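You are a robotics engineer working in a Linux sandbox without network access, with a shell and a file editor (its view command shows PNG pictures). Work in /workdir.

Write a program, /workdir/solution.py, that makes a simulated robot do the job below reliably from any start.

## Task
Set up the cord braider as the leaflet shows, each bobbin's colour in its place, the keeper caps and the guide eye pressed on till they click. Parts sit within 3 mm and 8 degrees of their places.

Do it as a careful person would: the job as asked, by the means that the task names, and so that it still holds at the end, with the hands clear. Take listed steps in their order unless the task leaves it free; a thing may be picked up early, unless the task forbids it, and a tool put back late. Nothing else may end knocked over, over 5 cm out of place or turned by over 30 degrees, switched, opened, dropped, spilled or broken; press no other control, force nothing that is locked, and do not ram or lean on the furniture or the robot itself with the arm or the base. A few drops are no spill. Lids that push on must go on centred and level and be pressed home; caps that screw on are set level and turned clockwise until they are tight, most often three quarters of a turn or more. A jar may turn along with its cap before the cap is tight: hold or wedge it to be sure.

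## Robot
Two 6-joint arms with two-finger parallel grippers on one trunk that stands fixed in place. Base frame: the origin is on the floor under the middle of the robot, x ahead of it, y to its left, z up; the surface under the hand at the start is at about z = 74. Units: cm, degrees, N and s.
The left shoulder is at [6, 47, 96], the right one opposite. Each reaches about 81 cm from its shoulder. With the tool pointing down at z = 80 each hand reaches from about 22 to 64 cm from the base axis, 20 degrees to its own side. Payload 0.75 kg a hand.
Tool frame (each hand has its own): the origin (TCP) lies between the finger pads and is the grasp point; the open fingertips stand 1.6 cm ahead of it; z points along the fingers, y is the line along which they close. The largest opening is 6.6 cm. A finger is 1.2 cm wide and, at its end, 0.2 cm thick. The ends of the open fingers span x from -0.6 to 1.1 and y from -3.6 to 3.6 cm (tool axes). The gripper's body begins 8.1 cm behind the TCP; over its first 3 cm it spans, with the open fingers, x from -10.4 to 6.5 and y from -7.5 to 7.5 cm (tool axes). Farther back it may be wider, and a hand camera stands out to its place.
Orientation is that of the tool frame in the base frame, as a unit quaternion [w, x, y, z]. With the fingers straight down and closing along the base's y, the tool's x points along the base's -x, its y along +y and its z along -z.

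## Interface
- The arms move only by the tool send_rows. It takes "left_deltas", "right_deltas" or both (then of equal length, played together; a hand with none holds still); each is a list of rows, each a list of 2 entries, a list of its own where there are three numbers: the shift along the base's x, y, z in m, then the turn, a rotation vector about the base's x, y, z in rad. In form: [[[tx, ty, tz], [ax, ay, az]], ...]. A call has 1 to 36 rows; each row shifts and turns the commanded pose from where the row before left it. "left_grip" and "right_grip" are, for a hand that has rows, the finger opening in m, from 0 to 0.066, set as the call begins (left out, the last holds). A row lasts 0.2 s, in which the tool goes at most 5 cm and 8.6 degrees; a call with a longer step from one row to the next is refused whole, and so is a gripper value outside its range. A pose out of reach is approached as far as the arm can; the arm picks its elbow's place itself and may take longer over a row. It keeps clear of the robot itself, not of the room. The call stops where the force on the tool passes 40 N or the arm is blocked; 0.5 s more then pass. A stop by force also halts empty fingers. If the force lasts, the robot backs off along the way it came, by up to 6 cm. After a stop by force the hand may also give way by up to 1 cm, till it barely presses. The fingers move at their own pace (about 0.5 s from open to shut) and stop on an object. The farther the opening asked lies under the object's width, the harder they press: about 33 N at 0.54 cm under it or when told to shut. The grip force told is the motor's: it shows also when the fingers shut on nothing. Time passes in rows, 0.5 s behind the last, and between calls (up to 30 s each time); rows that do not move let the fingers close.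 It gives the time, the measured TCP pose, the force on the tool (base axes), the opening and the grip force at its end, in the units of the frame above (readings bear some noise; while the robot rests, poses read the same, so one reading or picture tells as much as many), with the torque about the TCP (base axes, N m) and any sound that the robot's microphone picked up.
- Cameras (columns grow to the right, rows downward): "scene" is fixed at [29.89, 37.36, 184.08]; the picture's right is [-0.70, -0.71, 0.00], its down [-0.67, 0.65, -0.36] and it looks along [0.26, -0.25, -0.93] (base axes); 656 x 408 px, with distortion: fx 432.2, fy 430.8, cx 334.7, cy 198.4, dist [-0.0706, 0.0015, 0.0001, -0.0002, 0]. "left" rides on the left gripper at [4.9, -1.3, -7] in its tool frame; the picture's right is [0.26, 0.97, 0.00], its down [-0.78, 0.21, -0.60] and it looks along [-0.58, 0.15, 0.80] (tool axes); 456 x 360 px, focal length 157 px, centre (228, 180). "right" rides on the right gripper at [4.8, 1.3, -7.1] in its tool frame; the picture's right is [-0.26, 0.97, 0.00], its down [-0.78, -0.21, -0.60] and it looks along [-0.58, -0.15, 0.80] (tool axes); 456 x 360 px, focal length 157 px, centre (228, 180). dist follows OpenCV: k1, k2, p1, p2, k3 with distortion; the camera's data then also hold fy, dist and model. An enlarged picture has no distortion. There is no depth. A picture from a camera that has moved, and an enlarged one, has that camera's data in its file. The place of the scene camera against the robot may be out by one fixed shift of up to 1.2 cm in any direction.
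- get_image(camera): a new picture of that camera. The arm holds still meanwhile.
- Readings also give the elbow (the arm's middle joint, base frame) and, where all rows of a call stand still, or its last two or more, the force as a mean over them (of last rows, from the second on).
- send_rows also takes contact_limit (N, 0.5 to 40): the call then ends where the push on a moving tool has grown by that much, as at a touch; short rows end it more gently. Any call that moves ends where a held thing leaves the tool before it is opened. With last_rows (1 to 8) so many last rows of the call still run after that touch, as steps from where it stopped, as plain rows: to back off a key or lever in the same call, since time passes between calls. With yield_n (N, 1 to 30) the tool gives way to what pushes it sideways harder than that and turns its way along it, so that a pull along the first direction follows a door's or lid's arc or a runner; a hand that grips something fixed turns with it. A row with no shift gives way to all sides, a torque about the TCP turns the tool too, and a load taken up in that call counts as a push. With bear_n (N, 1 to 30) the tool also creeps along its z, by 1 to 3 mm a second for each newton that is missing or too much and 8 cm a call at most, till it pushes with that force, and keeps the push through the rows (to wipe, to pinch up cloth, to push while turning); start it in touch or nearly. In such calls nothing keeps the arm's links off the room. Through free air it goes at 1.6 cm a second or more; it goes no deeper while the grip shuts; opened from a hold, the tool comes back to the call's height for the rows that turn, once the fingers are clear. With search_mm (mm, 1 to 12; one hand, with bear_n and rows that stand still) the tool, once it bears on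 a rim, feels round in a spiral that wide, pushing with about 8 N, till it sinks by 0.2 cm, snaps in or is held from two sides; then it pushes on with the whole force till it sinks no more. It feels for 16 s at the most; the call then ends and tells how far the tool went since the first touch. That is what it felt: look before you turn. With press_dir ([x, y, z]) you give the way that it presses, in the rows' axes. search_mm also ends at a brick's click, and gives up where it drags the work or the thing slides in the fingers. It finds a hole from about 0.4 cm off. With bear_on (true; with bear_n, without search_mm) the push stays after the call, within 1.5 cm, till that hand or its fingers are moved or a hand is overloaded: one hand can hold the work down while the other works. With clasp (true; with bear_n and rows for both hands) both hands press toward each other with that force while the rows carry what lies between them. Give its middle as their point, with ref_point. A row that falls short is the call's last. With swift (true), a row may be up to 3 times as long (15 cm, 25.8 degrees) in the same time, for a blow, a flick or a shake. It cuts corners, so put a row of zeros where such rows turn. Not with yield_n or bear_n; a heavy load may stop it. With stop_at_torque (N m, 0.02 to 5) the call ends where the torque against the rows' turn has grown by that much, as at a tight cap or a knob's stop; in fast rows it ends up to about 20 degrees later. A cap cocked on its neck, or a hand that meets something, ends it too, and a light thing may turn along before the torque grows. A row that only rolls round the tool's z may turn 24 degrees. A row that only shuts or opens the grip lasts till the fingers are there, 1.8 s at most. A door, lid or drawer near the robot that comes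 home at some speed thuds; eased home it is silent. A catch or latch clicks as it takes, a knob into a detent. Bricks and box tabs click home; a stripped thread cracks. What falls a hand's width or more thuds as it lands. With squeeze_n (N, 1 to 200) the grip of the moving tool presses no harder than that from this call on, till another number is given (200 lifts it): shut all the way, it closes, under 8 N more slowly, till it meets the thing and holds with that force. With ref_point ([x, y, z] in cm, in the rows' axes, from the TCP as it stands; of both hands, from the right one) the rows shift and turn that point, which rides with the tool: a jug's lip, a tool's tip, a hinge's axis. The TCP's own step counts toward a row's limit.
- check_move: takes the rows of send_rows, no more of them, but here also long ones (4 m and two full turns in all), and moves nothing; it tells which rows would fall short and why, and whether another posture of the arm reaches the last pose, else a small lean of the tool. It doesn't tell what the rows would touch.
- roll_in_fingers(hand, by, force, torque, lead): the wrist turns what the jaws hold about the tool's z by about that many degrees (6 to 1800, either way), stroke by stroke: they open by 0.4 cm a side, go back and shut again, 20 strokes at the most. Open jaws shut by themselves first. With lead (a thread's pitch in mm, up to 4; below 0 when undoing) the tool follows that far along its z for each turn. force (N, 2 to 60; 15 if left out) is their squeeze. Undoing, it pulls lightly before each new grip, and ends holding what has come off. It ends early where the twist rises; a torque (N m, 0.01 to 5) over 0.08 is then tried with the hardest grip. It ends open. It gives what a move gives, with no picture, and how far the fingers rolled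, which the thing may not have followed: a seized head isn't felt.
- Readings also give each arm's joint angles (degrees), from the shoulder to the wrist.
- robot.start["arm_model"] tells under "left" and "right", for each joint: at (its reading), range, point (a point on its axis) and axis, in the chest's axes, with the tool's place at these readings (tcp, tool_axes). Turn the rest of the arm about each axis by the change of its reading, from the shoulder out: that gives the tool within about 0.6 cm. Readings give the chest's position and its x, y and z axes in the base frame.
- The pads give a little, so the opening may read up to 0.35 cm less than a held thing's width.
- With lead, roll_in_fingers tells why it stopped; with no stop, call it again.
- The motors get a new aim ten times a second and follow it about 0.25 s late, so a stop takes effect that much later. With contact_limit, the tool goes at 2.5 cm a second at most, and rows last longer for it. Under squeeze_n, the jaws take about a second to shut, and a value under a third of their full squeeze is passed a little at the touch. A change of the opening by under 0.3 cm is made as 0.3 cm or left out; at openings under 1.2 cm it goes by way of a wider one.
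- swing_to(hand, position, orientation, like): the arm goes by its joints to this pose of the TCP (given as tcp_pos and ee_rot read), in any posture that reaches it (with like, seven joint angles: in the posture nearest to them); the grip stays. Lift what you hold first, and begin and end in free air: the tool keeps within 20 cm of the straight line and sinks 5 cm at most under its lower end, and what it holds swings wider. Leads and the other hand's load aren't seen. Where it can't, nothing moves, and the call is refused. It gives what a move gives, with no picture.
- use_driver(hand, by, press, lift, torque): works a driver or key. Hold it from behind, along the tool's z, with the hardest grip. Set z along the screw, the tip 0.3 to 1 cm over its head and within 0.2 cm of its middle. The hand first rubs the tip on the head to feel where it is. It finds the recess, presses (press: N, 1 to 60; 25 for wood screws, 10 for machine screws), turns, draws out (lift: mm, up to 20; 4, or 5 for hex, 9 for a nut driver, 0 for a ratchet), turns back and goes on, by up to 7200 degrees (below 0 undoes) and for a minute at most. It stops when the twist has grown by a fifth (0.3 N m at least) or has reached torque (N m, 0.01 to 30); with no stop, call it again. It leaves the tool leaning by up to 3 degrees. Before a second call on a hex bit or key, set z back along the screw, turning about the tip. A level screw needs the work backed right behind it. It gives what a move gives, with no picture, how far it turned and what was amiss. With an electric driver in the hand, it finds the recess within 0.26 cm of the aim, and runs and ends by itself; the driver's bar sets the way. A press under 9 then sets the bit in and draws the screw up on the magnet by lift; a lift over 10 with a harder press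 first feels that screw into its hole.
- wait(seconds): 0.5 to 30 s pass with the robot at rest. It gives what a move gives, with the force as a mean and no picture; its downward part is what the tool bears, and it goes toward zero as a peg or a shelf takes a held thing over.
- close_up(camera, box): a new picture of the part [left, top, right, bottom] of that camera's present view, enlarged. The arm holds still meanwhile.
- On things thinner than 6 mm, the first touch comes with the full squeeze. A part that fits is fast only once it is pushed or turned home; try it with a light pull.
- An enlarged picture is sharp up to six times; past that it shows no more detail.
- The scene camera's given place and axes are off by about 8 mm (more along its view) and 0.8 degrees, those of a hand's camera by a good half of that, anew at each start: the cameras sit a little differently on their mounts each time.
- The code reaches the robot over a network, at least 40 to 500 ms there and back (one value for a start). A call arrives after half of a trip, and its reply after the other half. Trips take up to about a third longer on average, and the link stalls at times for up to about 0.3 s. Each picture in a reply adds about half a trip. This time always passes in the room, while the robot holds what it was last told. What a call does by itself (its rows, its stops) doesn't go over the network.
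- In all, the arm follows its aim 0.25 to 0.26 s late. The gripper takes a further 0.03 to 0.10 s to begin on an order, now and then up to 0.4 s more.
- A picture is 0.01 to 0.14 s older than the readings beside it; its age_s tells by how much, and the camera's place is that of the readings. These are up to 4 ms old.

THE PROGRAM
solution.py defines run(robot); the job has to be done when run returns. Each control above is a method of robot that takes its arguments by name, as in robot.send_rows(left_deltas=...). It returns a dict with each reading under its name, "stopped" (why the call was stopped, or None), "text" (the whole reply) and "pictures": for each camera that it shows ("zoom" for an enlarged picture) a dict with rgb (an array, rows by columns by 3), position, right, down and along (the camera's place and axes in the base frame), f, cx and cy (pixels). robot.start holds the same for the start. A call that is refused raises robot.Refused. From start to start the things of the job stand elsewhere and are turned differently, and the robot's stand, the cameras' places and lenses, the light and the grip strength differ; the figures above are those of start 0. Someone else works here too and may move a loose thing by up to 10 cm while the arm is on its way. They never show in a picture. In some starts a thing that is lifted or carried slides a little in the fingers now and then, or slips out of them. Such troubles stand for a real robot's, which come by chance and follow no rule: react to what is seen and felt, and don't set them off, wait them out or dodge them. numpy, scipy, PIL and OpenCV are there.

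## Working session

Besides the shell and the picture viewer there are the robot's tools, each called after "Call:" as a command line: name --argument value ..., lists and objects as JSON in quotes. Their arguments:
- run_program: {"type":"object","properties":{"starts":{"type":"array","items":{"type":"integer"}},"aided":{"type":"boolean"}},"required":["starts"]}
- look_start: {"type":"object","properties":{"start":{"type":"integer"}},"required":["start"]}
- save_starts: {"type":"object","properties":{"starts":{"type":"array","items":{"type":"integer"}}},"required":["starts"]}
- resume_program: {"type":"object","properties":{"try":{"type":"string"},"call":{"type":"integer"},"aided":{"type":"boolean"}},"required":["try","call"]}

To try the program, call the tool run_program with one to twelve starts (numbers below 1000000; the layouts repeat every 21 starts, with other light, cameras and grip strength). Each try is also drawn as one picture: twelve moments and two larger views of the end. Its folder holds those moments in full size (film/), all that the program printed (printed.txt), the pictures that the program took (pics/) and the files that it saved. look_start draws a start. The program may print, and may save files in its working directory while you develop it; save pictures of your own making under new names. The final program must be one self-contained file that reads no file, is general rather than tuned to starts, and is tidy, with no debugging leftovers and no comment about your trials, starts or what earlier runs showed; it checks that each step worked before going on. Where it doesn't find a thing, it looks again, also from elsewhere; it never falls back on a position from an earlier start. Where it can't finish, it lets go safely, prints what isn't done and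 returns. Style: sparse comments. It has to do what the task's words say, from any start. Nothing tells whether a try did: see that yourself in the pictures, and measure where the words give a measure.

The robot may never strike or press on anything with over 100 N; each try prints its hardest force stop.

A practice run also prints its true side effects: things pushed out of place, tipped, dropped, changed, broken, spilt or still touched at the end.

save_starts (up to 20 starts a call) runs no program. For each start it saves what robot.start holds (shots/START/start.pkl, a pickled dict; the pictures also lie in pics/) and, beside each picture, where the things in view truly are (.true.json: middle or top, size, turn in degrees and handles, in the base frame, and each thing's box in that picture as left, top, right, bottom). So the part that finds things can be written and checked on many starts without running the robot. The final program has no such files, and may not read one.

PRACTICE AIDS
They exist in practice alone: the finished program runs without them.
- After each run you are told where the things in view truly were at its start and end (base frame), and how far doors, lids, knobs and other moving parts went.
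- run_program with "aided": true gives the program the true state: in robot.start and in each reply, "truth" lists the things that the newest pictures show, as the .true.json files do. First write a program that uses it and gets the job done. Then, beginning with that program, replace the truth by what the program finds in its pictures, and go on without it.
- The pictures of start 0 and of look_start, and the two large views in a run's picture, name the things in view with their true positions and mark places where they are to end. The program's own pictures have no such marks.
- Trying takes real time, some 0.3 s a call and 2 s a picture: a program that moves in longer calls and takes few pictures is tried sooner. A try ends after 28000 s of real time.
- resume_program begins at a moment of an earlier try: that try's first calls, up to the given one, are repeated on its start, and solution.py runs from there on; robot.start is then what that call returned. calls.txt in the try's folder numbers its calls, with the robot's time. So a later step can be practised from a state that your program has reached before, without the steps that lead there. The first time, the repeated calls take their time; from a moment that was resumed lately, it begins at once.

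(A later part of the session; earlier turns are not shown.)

```bash
cd /workdir && cat src/d_view.py src/f_arm.py
```

```text
# ---------------------------------------------------------------- pictures

class View:
    """A picture with its camera pose T; blockers are (shape, pose in the camera frame) pairs."""

    def __init__(self, picture, T=None, blockers=()):
        self.rgb = np.asarray(picture["rgb"], np.float32)
        self.f = np.array([picture["f"], picture.get("fy", picture["f"])])
        self.centre = np.array([picture["cx"], picture["cy"]]) - 0.5
        self.k = picture["dist"][:2] if "dist" in picture else (0, 0)
        self.size = np.array(self.rgb.shape[1::-1])
        self.T = camera_pose(picture) if T is None else T
        self.blockers = list(blockers)
        c = np.log(self.rgb[::4, ::4].reshape(-1, 3) + 3)
        brown = np.all((c[:, :2] - c[:, 1:] > 0.08) & (c[:, :2] - c[:, 1:] < 0.42), axis=1)
        self.table = np.median(c[brown] if brown.any() else c, axis=0)
        self.tone = np.log(cv2.GaussianBlur(self.rgb, (0, 0), 0.7) + 0.6 * np.median(self.rgb) + 10)

    def local(self, X):
        return (np.asarray(X, float) - self.T[:3, 3]) @ self.T[:3, :3]

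    def project(self, X):
        C = self.local(X)
        n = C[..., :2] / np.maximum(C[..., 2:], 0.3)
        r2 = np.minimum((n * n).sum(-1, keepdims=True), 2.0)
        return n * (1 + self.k[0] * r2 + self.k[1] * r2 * r2) * self.f + self.centre

    def ray(self, u):
        n = m = (np.asarray(u, float) - self.centre) / self.f
        for _ in range(6):
            r2 = (n * n).sum(-1, keepdims=True)
            n = m / (1 + self.k[0] * r2 + self.k[1] * r2 * r2)
        return unit(np.concatenate([n, np.ones_like(n[..., :1])], -1) @ self.T[:3, :3].T)

    def on_level(self, u, z):
        d = self.ray(u)
        return self.T[:3, 3] + d * (z - self.T[2, 3]) / np.minimum(d[..., 2:], -1e-3)

    def scale(self, T):
        """Pixels to the centimetre at the origin of T."""
        return self.f[0] / max(self.local(T[:3, 3])[2], 0.5 * norm(self.local(T[:3, 3])))

    def inside(self, u, margin=2):
        return np.all((u >= margin) & (u <= self.size - 1 - margin), axis=-1)

    def shows(self, X, others=()):
        C = self.local(X)
        seen = self.inside(self.project(X)) & (C[:, 2] > 1)
        skin = 2.5 / self.f[0]
        for shape, T in self.blockers + [(s, inv(self.T) @ P) for s, P in others]:
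            back = inv(T)
            seen[seen] = ~shape.hides(back[:3, 3], apply(back, C[seen]), -skin * norm(T[:3, 3]))
        return seen

    def crop(self, X, margin):
        u, part_view = self.project(X), copy.copy(self)
        lo = np.clip(u.min(0) - margin, 0, self.size - 8).astype(int)
        hi = np.clip(u.max(0) + margin, lo + 8, self.size).astype(int)
        part_view.rgb, part_view.tone = (image[lo[1]:hi[1], lo[0]:hi[0]] for image in (self.rgb, self.tone))
        part_view.centre, part_view.size = self.centre - lo, hi - lo
        return part_view

    def cover(self, items, grow):
        """A mask of what the blockers and the (shape, pose) items cover, widened by grow pixels."""
        mask = np.zeros(self.size[::-1], np.uint8)
        for shape, T in [(shape, self.T @ P) for shape, P in self.blockers] + items:
            for corners in shape.corners:
                if self.local(apply(T, corners))[:, 2].max() > 1:
                    cv2.fillConvexPoly(mask, cv2.convexHull(self.project(apply(T, corners)).astype(np.int32)), 1)
        return cv2.dilate(mask, np.ones((2 * grow + 1,) * 2, np.uint8))

    def tints(self, u):
        """The tint at each of a two-dimensional array of pixels; none outside the picture."""
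        rgb, known = sample(self.rgb, u), TINTS[:, 1:] * [1, 1, 0.25]
        c = (np.log(rgb + 3) - self.table) @ [[1, 0, 1 / 12], [-1, 1, 1 / 12], [0, -1, 1 / 12]]
        nearest = (c @ known.T - 0.5 * norm(known) ** 2).argmax(-1)
        return TINTS[nearest, 0].astype(int) * (self.inside(u) & rgb.any(-1))

    def outline(self, shape, T, others=()):
        """World points, pixels, picture normals and contrast signs of the visible edges."""
        rows = shape.edges(apply(inv(T), self.T[:3, 3]))
        rows = rows[self.shows(apply(T, rows[:, :3]), others)]
        X = apply(T, rows[:, :3])
        u = self.project(X)
        t = unit(self.project(X + 0.01 * rows[:, 3:6] @ T[:3, :3].T) - u)
        return X, u, np.c_[-t[:, 1], t[:, 0]], rows[:, 6]

    def steps(self, u, n, sign, reach):
        """Offsets and strengths of the colour steps along each normal."""
        s = np.arange(-reach - 2, reach + 3)
        line = u[:, None] + s[None, :, None] * n[:, None]
        side = 1.5 * np.c_[-n[:, 1], n[:, 0]][:, None]
        a, b, c = (sample(self.tone, line + k * side) for k in (-1, 0, 1))
        mean = (a + b + c) / 3
        g = (mean[:, 2:] - mean[:, :-2]) / 2
        m = norm(g) * (g.sum(-1) * sign[:, None] >= 0)
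        lo, mid, hi = m[:, :-2], m[:, 1:-1], m[:, 2:]
        peak = (mid > lo) & (mid >= hi) & (mid > 0.012) & (norm(a - c)[:, 2:-2] / 3 < 0.6 * mid + 0.005)
        shift = np.clip(0.5 * (hi - lo) / np.maximum(2 * mid - lo - hi, 1e-6), -0.5, 0.5)
        return s[2:-2] + shift, peak * mid ** 2 / (mid ** 2 + 0.04 ** 2)


def camera_pose(picture):
    axes = np.array([picture["right"], picture["down"], picture["along"]], float).T
    return pose(picture["position"], rot(rotvec(axes)))


def sample(image, u):
    u = np.asarray(u, np.float32)
    return cv2.remap(image, u[..., 0], u[..., 1], cv2.INTER_LINEAR, borderMode=cv2.BORDER_REPLICATE)


class Fit:
    """A fitted pose, the share of its visible edges that were found, their count, and how firmly they hold it."""

    def __init__(self, T, share=0.0, count=0, info=np.zeros((6, 6)), pull=np.zeros(6)):
        self.T, self.share, self.count, self.info, self.pull = T, share, count, info, pull


def edge_terms(shape, T, view, reach, others=()):
    X, u, n, sign = view.outline(shape, T, others)
    if len(X) == 0:
        return np.zeros((0, 6)), np.zeros((0, 2 * reach + 1)), np.zeros((0, 2 * reach + 1))
    G = np.stack([((view.project(X + 0.01 * e) - u) * n).sum(1) * 100 for e in np.eye(3)], 1)
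    return (np.c_[G, np.cross(X - T[:3, 3], G)], *view.steps(u, n, sign, reach))


def refine(shape, T, views, sigma, reach=6, others=(), prior=None):
    """Pulls the shape's edges onto those in the views; sigma is the covariance about the prior."""
    prior = T if prior is None else prior
    stiff = np.linalg.inv(sigma)
    for span in (reach, max(3, reach // 2), 3):
        J, where, strength = map(np.vstack, zip(*[edge_terms(shape, T, v, span, others) for v in views]))
        if len(J) < 8:
            return Fit(T)
        d, pull = np.zeros(6), offset(prior, T)
        for width in np.geomspace(span / 2, 0.6, 6):
            w = strength * np.exp(-0.5 * ((where - (J @ d)[:, None]) / width) ** 2)
            w /= w.sum(1, keepdims=True) + 0.25
            info = J.T @ (J * w.sum(1)[:, None])
            d = np.linalg.solve(info + stiff, J.T @ (w * where).sum(1) + stiff @ pull)
        T = nudged(T, d)
    found = (strength * (np.abs(where - (J @ d)[:, None]) < 1.3)).max(1)
    return Fit(T, float(np.minimum(found / 0.35, 1).mean()), len(J), info, stiff @ offset(T, prior))


def slide(shape, T, view, reach, others=(), keep=3):
    """The best places for the shape when slid across the picture by up to reach pixels: (score, its point, pixel)."""
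    X, u, n, sign = view.outline(shape, T, others)
    if len(X) < 8:
        return []
    pick = np.linspace(0, len(X) - 1, min(len(X), 160)).astype(int)
    u, n, sign = u[pick], n[pick], sign[pick]
    step = max(1.5, reach / 22)
    tone = cv2.GaussianBlur(view.tone, (0, 0), 0.6 * step)
    gx, gy = (cv2.Sobel(tone, cv2.CV_32F, *o, scale=step / 8) for o in ((1, 0), (0, 1)))
    s = np.arange(-round(reach / step), round(reach / step) + 1) * step
    shifts = np.stack(np.meshgrid(s, s), -1).reshape(-1, 2)
    at = u[:, None] + shifts
    ax, ay = sample(gx, at), sample(gy, at)
    nx, ny = n.astype(np.float32).T[:, :, None, None]
    across, along = ax * nx + ay * ny, ay * nx - ax * ny
    m = np.maximum(norm(across) - 1.5 * norm(along), 0) * (across.sum(-1) * sign[:, None] >= 0) * view.inside(at)
    score = (m / (m + 0.05)).mean(0).reshape(len(s), len(s)).astype(np.float32)
    peaks = np.flatnonzero(score >= cv2.dilate(score, np.ones((5, 5))))
    peaks = peaks[np.argsort(-score.flat[peaks])[:keep]]
    return [(score.flat[i], apply(inv(T), X.mean(0)), view.project(X.mean(0)) + shifts[i]) for i in peaks]


def locate(shape, guesses, view, sigma, reach, others=(), tries=3):
    """Finds the shape within reach pixels of where one of the guessed poses puts it."""
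    guesses = np.reshape(guesses, (-1, 4, 4))
    found = [(*s, T) for T in guesses for s in slide(shape, T, view, reach, others)]
    fits = [Fit(guesses[0])]
    for _, point, pixel, T in sorted(found, key=lambda s: -s[0])[:tries]:
        for _ in range(2):
            X = apply(T, point)
            G = (view.project(X + 0.01 * np.eye(3)) - view.project(X)).T * 100 @ lever(X - T[:3, 3])[:3]
            T = nudged(T, sigma @ G.T @ np.linalg.solve(G @ sigma @ G.T + np.eye(2), pixel - view.project(X)))
        fits.append(refine(shape, T, [view], sigma, int(np.clip(reach / 4, 4, 10)), others))
    return max(fits, key=lambda f: f.share * min(f.count, 60))


# ---------------------------------------------------------------- arm control

DEAD_BAND = np.array([0.32, 0.85, -0.5, 0.18, 0.15, 0.35]) * DEG
JOINT_LOW = np.array([-120, -60, 29, -150, 14, -165]) * DEG
JOINT_HIGH = np.array([120, 68.5, 158, 150, 118, 165]) * DEG
# Calibration state: shoulder shift, joint offsets, camera mount, and joint errors that fade with travel.
SHOULDER, ZERO, MOUNT, LOCAL = slice(0, 3), slice(3, 9), slice(9, 15), slice(15, 21)
LOCAL_SPREAD = np.array([0.12, 0.2, 0.25, 0.3, 0.4, 0.3]) * DEG
CALIBRATION_SPREAD = np.r_[[0.9] * 3, np.array([1.5, 2, 2.5, 3, 3.5, 3]) * DEG, [0.4] * 3, [0.4 * DEG] * 3, LOCAL_SPREAD]
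FIT_FLOOR = np.diag(np.r_[[0.015] * 3, [0.05 * DEG] * 3] ** 2)


class Trouble(Exception):
    """A step did not go as planned."""


class Lost(Trouble):
    """The held part left the fingers."""


class Link:
    """The robot's controls. A click can be reported by any of them, so all replies are listened to."""

    def __init__(self, robot):
        self.robot, self.start, self.clicks = robot, robot.start, 0

    def call(self, control, **arguments):
        try:
            reply = getattr(self.robot, control)(**arguments)
        except self.robot.Refused as refusal:
            raise Trouble("refused: %s" % refusal)
        self.clicks += len(re.findall("heard.*(?:snap|click)", reply["text"]))
        heard(reply)  #D
        return reply

    def picture(self, camera, box=None):
        if box is None:
            return self.call("get_image", camera=camera)["pictures"][camera]
        return self.call("close_up", camera=camera, box=np.round(box).astype(int).tolist())["pictures"]["zoom"]

    def view(self, camera, lens, points=None, margin=0.0):
        """A picture through the lens, enlarged on the points if there are any."""
        if points is None:
            return View(self.picture(camera), lens.T, lens.blockers)
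        u = np.clip(lens.project(points), 0, lens.size)
        pad = margin * lens.f[0] / max(lens.local(points)[:, 2].min(), 3)
        half = lens.size / 2 * np.clip(((np.ptp(u, axis=0) + 2 * pad) / lens.size).max(), 1 / 6, 1)
        middle = np.clip((u.min(0) + u.max(0)) / 2, half, lens.size - half)
        view = View(self.picture(camera, np.r_[middle - half, middle + half]), lens.T, lens.blockers)
        view.table = lens.table
        return view

    def mosaic(self, camera, lens, points):
        """One large picture, pieced together from a plain one and enlarged ones of the points."""
        spots, size = lens.project(points), (3.3 * lens.size).astype(int)
        n = (np.stack(np.meshgrid(*map(np.arange, size)), -1) + 0.5 - size / 2) / (3 * lens.f[0])
        rays = apply(lens.T, 100 * np.dstack([n, np.ones(size[::-1])]))
        view = self.view(camera, lens)
        u = view.project(rays)
        rgb = sample(view.rgb, u) * view.inside(u, 1)[..., None]
        for cell in itertools.product(range(3), repeat=2):
            box = np.clip(np.array([np.subtract(cell, 0.03), np.add(cell, 1.03)]) / 3, 0, 1) * lens.size
            if np.all((spots > box[0]) & (spots < box[1]), axis=1).any():
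                view = View(self.picture(camera, box.ravel()), lens.T)
                u = view.project(rays)
                inside = view.inside(u, 1) & rgb.any(-1)
                piece = sample(view.rgb, u)[inside]
                rgb[inside] = piece * np.median((rgb[inside][::16] + 1) / (piece[::16] + 1), axis=0)
        return View(dict(rgb=rgb, f=3 * lens.f[0], cx=size[0] / 2, cy=size[1] / 2), lens.T, lens.blockers)


class Arm:
    """One arm. Joint angles are as read; poses are true ones, by a calibration learnt from its camera."""

    def __init__(self, link, name):
        self.link, self.name = link, name
        self.side = 1 if name == "left" else -1
        model = link.start["arm_model"][name]
        self.shoulder = np.add(link.start["chest position"], model["point"][1])
        self.x, self.P = np.zeros(21), np.diag(CALIBRATION_SPREAD ** 2)
        self.q = None
        self.read(link.start)
        self.aim, self.lead = self.q.copy(), np.zeros(6)
        picture = link.start["pictures"][name]
        self.given_mount = inv(forward(self.shoulder, self.q)) @ camera_pose(picture)
        self.first_view = View(picture)
        self.held, self.hold, self.calibrated = None, None, False

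    def read(self, reply):
        name = self.name
        q = np.radians(reply[name + "_joint angles"])[[0, 1, 3, 4, 5, 6]] * np.array([1, 0, 0, 1, 0, 1]).choose(
            [1, -self.side])
        w, *xyz = reply[name + "_ee_rot"]
        T, J = forward(self.shoulder, q), jacobian(q)
        weight = 1 / np.r_[[0.01] * 3, [0.001] * 3]
        miss = offset(pose(reply[name + "_tcp_pos"], Rotation.from_quat([*xyz, w]).as_matrix()), T)
        A = J * weight[:, None]
        q = q + np.linalg.solve(A.T @ A + np.eye(6) / 0.0006 ** 2, A.T @ (miss * weight))
        if self.q is not None:
            fade = np.ones(21)
            fade[LOCAL] = np.exp(-norm(q - self.q) / 1.2 - 0.01)
            self.x *= fade
            self.P = self.P * np.outer(fade, fade) + np.diag((1 - fade ** 2) * CALIBRATION_SPREAD ** 2)
        self.q, self.gap = q, reply[name + "_finger_gap"]
        self.force = np.array(reply.get(name + "_mean force", reply[name + "_contact_force"]))

    def chain(self, q=None):
        return self.shoulder + self.x[SHOULDER], (self.q if q is None else q) + self.x[ZERO] + self.x[LOCAL]

    def tool(self, q=None):
        return forward(*self.chain(q))

    def mount(self):
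        return nudged(self.given_mount, self.x[MOUNT])

    def joints(self, T):
        return inverse(self.shoulder + self.x[SHOULDER], T) - self.x[ZERO] - self.x[LOCAL]

    def reaches(self, T):
        q = self.joints(T)
        return np.all((q >= JOINT_LOW) & (q <= JOINT_HIGH), axis=-1)

    def sensitivity(self, point):
        """How the calibration moves a point that rides with the camera."""
        T, J = self.tool(), jacobian(self.chain()[1])
        H = np.zeros((6, 21))
        H[:3, SHOULDER] = np.eye(3)
        H[:, ZERO] = H[:, LOCAL] = lever(point - T[:3, 3]) @ J
        H[:, MOUNT] = lever(point - (T @ self.mount())[:3, 3]) @ np.kron(np.eye(2), T[:3, :3])
        return H

    def learn(self, H, fit, expected, floor=FIT_FLOOR):
        """Kalman update from a thing seen at fit.T that is known to be at expected; H moves its seen pose."""
        soften = np.linalg.inv(np.eye(6) + fit.info @ floor)
        info, drive = soften @ fit.info, soften @ (fit.info @ offset(expected, fit.T) - fit.pull)
        gain = self.P @ H.T @ np.linalg.inv(np.eye(6) + info @ H @ self.P @ H.T)
        self.x = self.x + gain @ drive
        self.P = self.P - gain @ info @ H @ self.P

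    def send(self, path, gap=None):
        """Runs one row for each set of joint angles in path."""
        for first in range(0, len(path), 36):
            rows = path[first:first + 36]
            poses = forward(self.shoulder, np.array([self.aim, *rows]))
            steps = [offset(b, a) for a, b in zip(poses, poses[1:])]
            call = {self.name + "_deltas": [[(d[:3] / 100).tolist(), d[3:].round(9).tolist()] for d in steps]}
            if gap is not None:
                call[self.name + "_grip"] = gap / 100
            reply = self.link.call("send_rows", **call)
            self.read(reply)
            self.aim = np.array(rows[-1])
            if reply["stopped"] or "out of reach" in reply["text"]:
                self.aim, self.lead = self.q.copy(), np.zeros(6)
                if self.held and "left the tool" in str(reply["stopped"]):
                    raise Lost("the %s slipped out of the fingers" % self.held.kind.name)
                raise Trouble(reply["stopped"] or "the %s hand fell short" % self.name)

    def ramp(self, goal, speed=4.0, start=None):
        start = self.aim if start is None else start
        a, b = (forward(self.shoulder, q) for q in (start, goal))
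        n = max(norm(offset(b, a)[:3]) / speed, np.abs(goal - start).max() / (1.6 * speed * DEG), 1)
        for n in range(int(np.ceil(n)), 400):
            path = [start + (goal - start) * k / n for k in range(n + 1)]
            poses = forward(self.shoulder, np.array(path))
            steps = np.array([offset(b, a) for a, b in zip(poses, poses[1:])])
            if norm(steps[:, :3]).max() < 1.15 * speed and norm(steps[:, 3:]).max() < 8 * DEG:
                break
        return path[1:]

    def line(self, T, speed=1.5, start=None):
        start = self.tool(self.aim if start is None else start)
        d = offset(T, start)
        n = int(np.ceil(max(norm(d[:3]) / speed, norm(d[3:]) / (3 * DEG), 1)))
        path = [self.joints(nudged(start, d * k / n)) for k in range(1, n + 1)]
        if not np.isfinite(path).all() or np.abs(np.diff([self.aim, *path], axis=0)).max() > 25 * DEG:
            raise Trouble("no straight way for the %s hand" % self.name)
        return path

    def settle(self, path):
        """Runs the path, then works the joints' friction loose with a dying wiggle."""
        wiggle = [path[-1] + (-1) ** k * a * DEAD_BAND for k, a in enumerate(np.linspace(2.2, 0.3, 8))]
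        self.send([*path, *np.minimum(wiggle, JOINT_HIGH + DEG), path[-1]])
        self.aim, self.lead = self.q.copy(), np.zeros(6)

    def go(self, T, within=0.1):
        """Goes straight to T and corrects till the readings are within that distance of it."""
        self.settle(self.line(T))
        for _ in range(5):
            miss = offset(T, self.tool())
            note("    go", miss / SCALE)  #D
            if norm(miss[:3]) < within and norm(miss[3:]) < 0.8 * DEG + 0.1 * within:
                break
            self.creep(T)

    def creep(self, T, learn=0.7):
        """Eases toward T, leading each joint by as much as it has been lagging."""
        goal, band = self.joints(T), np.abs(DEAD_BAND)
        way = np.clip((goal - self.q) / (0.12 * DEG), -1, 1)
        lag = self.lead + learn * (self.aim - self.q - self.lead)
        self.lead = lag + way * np.maximum(0.7 * band - lag * np.sign(way), 0)
        self.follow(T)

    def follow(self, T, speed=0.5):
        path = self.line(T, speed, self.aim - self.lead)
        self.send([q + self.lead for q in path + path[-1:] * 2])

    def grip(self, gap):
        self.send([self.aim] * 3, gap)

    def lens(self, q=None):
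        """The hand's camera at these joint angles, with the fingers and what they hold before it."""
        lens, back = copy.copy(self.first_view), inv(self.mount())
        lens.T = self.tool(q) @ self.mount()
        lens.blockers = [(fingers(round(self.gap, 1)), back)] + ([(self.held.shape, back @ self.hold)] if self.held else [])
        return lens

    def view(self, points=None, margin=0.0):
        return self.link.view(self.name, self.lens(), points, margin)
```

```bash
cd /workdir && cat src/g_find.py src/h_plan.py
```

```text
# ---------------------------------------------------------------- finding things

def level_grid(x0, x1, y0, y1, z, step):
    x, y = np.meshgrid(np.arange(x0, x1, step), np.arange(y0, y1, step), indexing="ij")
    return np.stack([x, y, np.full_like(x, z)], -1)


def placed(things):
    return [(t.shape, t.T) for t in things]


def occluders(view, thing, things):
    line = np.linspace(view.T[:3, 3], thing.T[:3, 3], 60)
    size = norm(thing.box() - thing.T[:3, 3]).max()
    return placed(t for t in things if t is not thing and t.distance(line).min() < size + 1)


def likeness(view, thing, things):
    """The shares of the thing's visible spots that have its own tints and the table's, and the share that is visible."""
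    seen = view.tints(view.project(thing.spots()[None]))[0]
    weights = thing.kind.weights * view.shows(thing.spots(), occluders(view, thing, things)) * (seen > 0)
    total = max(weights.sum(), 1e-6)
    return weights @ (seen & thing.kind.paints > 0) / total, weights @ (seen == BROWN) / total, total


def overflow(view, thing, things):
    """The share of a rim round the thing's picture that has the thing's tints with nothing else to explain them."""
    width = int(0.3 * view.scale(thing.T)) + 1
    rim = view.cover(placed([thing]), 2 * width) > view.cover(placed([thing] + things), width)
    if not rim.any():
        return 0.0
    return np.mean(view.tints(np.argwhere(rim)[None, ::3, ::-1]) & np.bitwise_or.reduce(thing.kind.paints) > 0)


def seeds(view, tint, things, cell=0.2):
    """Yields the pixels at the hearts of patches of the tint that none of the things explains, the widest first."""
    u = view.project(level_grid(19, 82, -70, 70, TABLE, cell))
    mask = (view.tints(u) & tint > 0).astype(np.uint8)
    if tint & GREY:
        mask[sample(view.cover(placed(things[:1]), 4), u) > 0] = 0
    mask = cv2.morphologyEx(mask, cv2.MORPH_CLOSE, cv2.getStructuringElement(cv2.MORPH_ELLIPSE, (5, 5)))
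    rank = 1 - 0.4 * sample(view.cover(placed(things[:1]), 4), u).astype(np.float32)
    for _ in range(12):
        mask[sample(view.cover(placed(things[1:]), 3), u) > 0] = 0
        width = cv2.distanceTransform(np.pad(mask, 1), cv2.DIST_L2, 5)[1:-1, 1:-1] * cell
        width *= (width > 0.55) * (width < (8 if tint == WOOD else 3.6)) * (width >= cv2.dilate(width, np.ones((7, 7))))
        heart = np.unravel_index(np.argmax(width * rank), mask.shape)
        if width[heart] * rank[heart] == 0:
            return
        cv2.circle(rank, (int(heart[1]), int(heart[0])), int((1.5 * width[heart] + 1) / cell), 0, -1)
        yield u[heart]


def supports(view, u, things):
    """The heights of the table and of the flat tops on which something that shows at pixel u may lie."""
    levels = {TABLE}
    for thing in things:
        for centre, half, _ in [] if thing.loose else thing.shape.bodies:
            top = apply(thing.T, centre + half[2] * EZ)[2]
            if half[:2].min() > 2 and abs(thing.distance(view.on_level(u, top + 0.9) - 0.9 * EZ)) < 0.3:
                levels.add(top)
    return levels


def candidates(view, kind, tint, u, rest):
    """For each heading, how well the kind's tints can agree with the picture near pixel u, and in which pose."""
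    yaws = [0] if kind.turned and abs(rest[2, 2]) > 0.99 else np.arange(0, 2 * np.pi, min(1.2 / kind.size, 0.3))
    for T in [turn(yaw * EZ) @ rest for yaw in yaws]:
        spots = apply(T, kind.spots)
        anchors = spots[kind.paints & tint > 0]
        anchors = np.vstack([anchors[::2], (anchors[1::2] + anchors.mean(0)) / 2, anchors.mean(0)])
        shifts = view.on_level(u, anchors[:, 2:]) - anchors
        seen = view.tints(view.project(spots + shifts[:, None]))
        score = np.where(seen & kind.paints, 1, 0.35 * (seen != BROWN)) @ kind.weights
        yield score.max(), pose(shifts[score.argmax()]) @ T


def evidence(view, thing, fit, things):
    """How strongly the view speaks for the thing at the fitted pose; above 1 it is believed."""
    thing.T = fit.T
    own, _, visible = likeness(view, thing, things)
    spill = overflow(view, thing, things)
    apart = min(t.distance(thing.spots()).min() for t in things) > -0.35 or thing.sunk
    LOGS.append((thing.kind.name, fit.T, fit.share, fit.count, own, visible, apart, spill))  #D
    plausible = apart and visible > 0.5 and own > 0.5 and spill < 0.3
    return (fit.share - 0.5) * np.sqrt(fit.count) * (own - spill) * (1.25 if thing.upright() else 1) if plausible else 0


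def identify(view, kind, tint, u, things):
    """The pose in which a thing of the kind best explains what shows round pixel u, if any does."""
    levels = supports(view, u, things) if kind.loose else [TABLE]
    groups = [sorted(candidates(view, kind, tint, u, raised(rest, level)), key=lambda c: -c[0])[:14]
              for rest in kind.rests for level in levels]
    least, found = max(0.5, max(group[0][0] for group in groups) - 0.2), [(0.9, None)]
    for guesses in filter(None, ([T for score, T in group if score > least] for group in groups)):
        thing = part(kind, guesses[0])
        reach = int((1.2 + 0.05 * kind.size) * view.scale(thing.T))
        near = view.crop(np.vstack([part(kind, T).box() for T in guesses]), 2 * reach + 12)
        sigma, others = spread([1, 1, 0.1, 1, 1, 8]), occluders(view, thing, things)
        fit = locate(kind.shape, guesses, near, sigma, reach, others, min(len(guesses) + 1, 4))
        found.append((evidence(near, thing, fit, things), fit.T))
    return max(found, key=lambda f: f[0])[1]


def missing(things):
    return [kind for kind, count in COUNTS.items() if sum(t.kind is kind for t in things) < count]


def find_missing(view, things, places=()):
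    """Adds what the view shows of the missing things, at the given places or anywhere. things[0] is the base."""
    for place in places:
        if place.kind in missing(things):
            thing, reach = copy.copy(place), int(0.4 * view.scale(place.T)) + 3
            near = view.crop(place.box(), 2 * reach + 12)
            fit = locate(place.shape, place.T, near, spread([0.2, 0.2, 0.4, 1, 1, 1]), reach, occluders(view, place, things))
            if fit.share > 0.65 and evidence(near, thing, fit, things) > 1.5:
                things.append(copy.copy(place))
    for kind, tint, pieces in SOUGHT:
        rest = [t for t in things if len(pieces) == 1 or t.kind not in pieces]
        hearts = seeds(view, tint, rest)
        while next(iter(pieces)) in missing(things) and (u := next(hearts, None)) is not None:
            T = identify(view, kind, tint, u, rest)
            if T is not None:
                rest += [part(piece, T, sunk) for piece, sunk in pieces.items()]
                things[:] = rest


def find_leaflet(view, base):
    """The leaflet, by the line on which the large white sheet behind the base meets the table."""
    cells = level_grid(base[0, 3] + 11, 92, -60, 70, TABLE, 0.4)
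    white = (view.tints(view.project(cells)) & (WHITE | GREY) > 0).astype(np.uint8)
    count, labels, stats, _ = cv2.connectedComponentsWithStats(cv2.morphologyEx(white, cv2.MORPH_OPEN, np.ones((3, 3))))
    if count < 2:
        return []
    sheet = labels == 1 + stats[1:, cv2.CC_STAT_AREA].argmax()
    front = cells[sheet.argmax(0), np.arange(sheet.shape[1])][sheet.any(0)]
    lines = [(turn(a * DEG * EZ), front @ rot(a * DEG * EZ)) for a in np.arange(-20, 21, 0.5)]
    T, edge = max(((T, X[np.abs(X[:, 0] - x) < 0.5]) for T, X in lines for x in X[::8, 0]), key=lambda line: len(line[1]))
    return [Thing(LEAFLET, T @ pose((edge.min(0) + edge.max(0)) / 2, rot(25 * DEG * EY)))] if len(edge) > 50 else []


def base_guess(view, step=0.25):
    """The pose of the base at which its four dark rings show best."""
    X = level_grid(20, 80, -50, 50, DECK, step)
    tone = sample(view.tone.mean(-1), view.project(X))
    dark = np.clip(cv2.GaussianBlur(tone, (0, 0), 2.5) - tone, 0, 0.12)
    r = norm(np.mgrid[-16:17, -16:17].T) * step
    ring = np.exp(-((r - 3.15) / 0.25) ** 2) - 0.5 * np.exp(-((r - 3.15) / 0.5) ** 2)
    rings = cv2.filter2D(dark, -1, ring.astype(np.float32))
    found = []
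    for a in np.arange(-45, 45, 3) * DEG:
        spokes = np.round([rot((a + k * np.pi / 2) * EZ)[:2, 0] * 4.4 / step for k in range(4)]).astype(int)
        score = sum(np.roll(rings, tuple(s), (0, 1)) for s in spokes)
        found.append((score.max(), a, X.reshape(-1, 3)[score.argmax()]))
    _, a, at = max(found, key=lambda f: f[0])
    return pose(at, rot(a * EZ))


# ---------------------------------------------------------------- grasps, ways and routes

def clearance(X, slack, things, limit=3.0):
    """How near each set of points X[i], each point with its own slack, comes to the table or to a thing."""
    best = np.minimum((X[..., 2] + slack).min(1) - TABLE, limit)
    boxes = [t.box() for t in things]
    i, j = np.nonzero(X[..., 2] + slack < max(b[:, 2].max() for b in boxes) + limit)
    X, slack = X[i, j], slack[j]
    columns = X.T.copy()
    for thing, box in zip(things, boxes):
        lo, hi = box.min(0) - limit, box.max(0) + limit
        near = np.flatnonzero((columns[1] > lo[1]) & (columns[1] < hi[1]) & (columns[2] < hi[2] - slack))
        near = near[(columns[0, near] > lo[0]) & (columns[0, near] < hi[0])]
        np.minimum.at(best, i[near], thing.distance(X[near]) + slack[near])
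    return best


def room(arm, q, gap, things, loaded=False):
    """The clearance of the hand and forearm at each set of joint angles; the fingertips need less of it."""
    if len(q) > 400:
        return np.concatenate([room(arm, some, gap, things, loaded) for some in np.array_split(q, 2)])
    T, points = arm.tool(q), hand_points(gap)
    slack = np.interp(points[:, 2], [-7, 0], [0, 0.9])
    if loaded:
        points = np.vstack([points, apply(arm.hold, arm.held.kind.points)])
        slack = np.r_[slack, np.full(len(arm.held.kind.points), 0.3)]
    wrist, bend = T[:, :3, 3] - HAND * T[:, :3, 2], elbow(*arm.chain(q))
    forearm = np.linspace(wrist, bend, 8, axis=1)
    return clearance(np.concatenate([apply(T, points), forearm], 1), np.r_[slack, [-3.0] * 8], things)


def posture_cost(q):
    _, lift, bend, twist, wrist, roll = (q / DEG).T
    over = np.stack([lift - 64, 45 - bend, 37 - bend, 28 - wrist, np.abs(twist) - 35, np.abs(roll) - 45], 1)
    return np.square(np.maximum(over, 0) / [2, 10, 1.8, 12, 60, 100]).sum(1)


def handling_costs(arm, T, thing, things):
    """The cost of taking or leaving the thing, as it lies, with the tool at each of the poses T."""
    kind, cost = thing.kind, np.full(len(T), np.inf)
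    high, cant = raised(T, thing.sunk + 2.5), T[:, 2, 1] * kind.turned
    k = np.flatnonzero(arm.reaches(T) & arm.reaches(high) & (np.abs(cant) < 0.36))
    k = k[apply(T[k], BODY_POINTS[::7])[..., 2].min(1) > TABLE]
    if len(k):
        q, above = arm.joints(T[k]), arm.joints(high[k])
        clear = np.minimum(room(arm, q, kind.opening, things + [thing]), room(arm, above, kind.opening, things))
        lean = angle(T[k, :3, 2], -EZ) / DEG / (14 if thing.snaps() else 22 if thing.sunk else 30)
        cost[k] = (posture_cost(q) + lean ** 2 + (cant[k] / (0.05 if thing.snaps() else 0.15)) ** 2
                   + 12 * np.maximum(1.2 - clear, 0) ** 2 + 0.3 * (3 - clear) + np.where(clear < 0, np.inf, 0))
    return cost


def best_move(here, there):
    """The cost of the best move between places with these tables of costs by arm, turn and grasp, and its index."""
    total = here + there.min(1, keepdims=True)
    return total.min() + 5, np.unravel_index(total.argmin(), total.shape)


def best_route(tables, ends):
    """The cheapest series of moves (arm, turn, grasp, place) from the first place to one of the ends, and its cost."""
    moves = [[best_move(here, there) for there in tables] for here in tables]
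    costs, before = dijkstra(np.array([[m[0] for m in row] for row in moves]), indices=0, return_predecessors=True)
    place = min(ends, key=lambda end: costs[end])
    cost, route = costs[place], []
    while before[place] >= 0:
        route.insert(0, (*moves[before[place]][place][1], place))
        place = before[place]
    return cost, route


def within_reach(arm, T):
    """Joint angles for the tool poses, each drawn toward the shoulder as far as is needed."""
    d = T[..., :3, 3] - HAND * T[..., :3, 2] - arm.chain()[0]
    excess = np.maximum(norm(d[..., :2]) - np.sqrt(np.maximum(59.5 ** 2 - d[..., 2] ** 2, 0)), 0)
    return np.clip(arm.joints(pose(-unit(d * [1, 1, 0]) * excess[..., None]) @ T), JOINT_LOW, JOINT_HIGH)


def free_way(arm, goal, things):
    """Corner points, in joint angles, of a short and high way to the goal: a lazily checked road map."""
    ends, loaded, rng = np.array([arm.aim, goal]), arm.held is not None, np.random.default_rng(0)
    tools, at_ends = arm.tool(ends), room(arm, ends, arm.gap, things, loaded)
    hang = apply(arm.hold, arm.held.kind.points)[:, 2].max() if loaded else 1.6

    def lack(q):
        away = norm(arm.tool(q)[:, None, :3, 3] - tools[:, :3, 3])
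        return np.minimum((at_ends - 0.25 + 0.1 * away).min(1), 2.5) - room(arm, q, arm.gap, things, loaded)

    poses, lacks = [raised(T, h) for T in tools for h in (3, 6, 10, 14, 19, 25)], {}
    for extra, allowed in ((0, 0), (40, 0), (60, 0.3), (0, 0.9)):
        poses += [nudged(raised(tools[i % 2], rng.uniform(3, 26)), rng.normal(0, [5, 7, 1, 0.2, 0.2, 0.4]))
                  for i in range(extra)]
        nodes = np.vstack([ends, np.nan_to_num(within_reach(arm, np.array(poses)))])
        tips, usable = arm.tool(nodes)[:, :3, 3], lack(nodes) <= allowed
        low = np.maximum(89 + hang - tips[:, 2], 0)
        steps = np.abs(nodes - nodes[:, None]) @ [45, 45, 35, 15, 15, 8]
        cost = (3 + 0.3 * steps + norm((tips - tips[:, None])[..., :2]) * (1 + 0.25 * (low + low[:, None])))
        cost *= usable & usable[:, None]
        while (before := dijkstra(cost, indices=1, return_predecessors=True)[1])[0] >= 0:
            way = [0]
            while way[-1] != 1:
                way.append(before[way[-1]])
            for i, j in zip(way, way[1:]):
                if (i, j) not in lacks:
                    lacks[i, j] = lacks[j, i] = lack(np.linspace(nodes[i], nodes[j], int(steps[i, j] / 1.5) + 2)).max()
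                if lacks[i, j] > allowed:
                    cost[i, j] = cost[j, i] = 0
                    break
            else:
                return nodes[way[1:]]
    raise Trouble("no free way for the %s hand" % arm.name)
```

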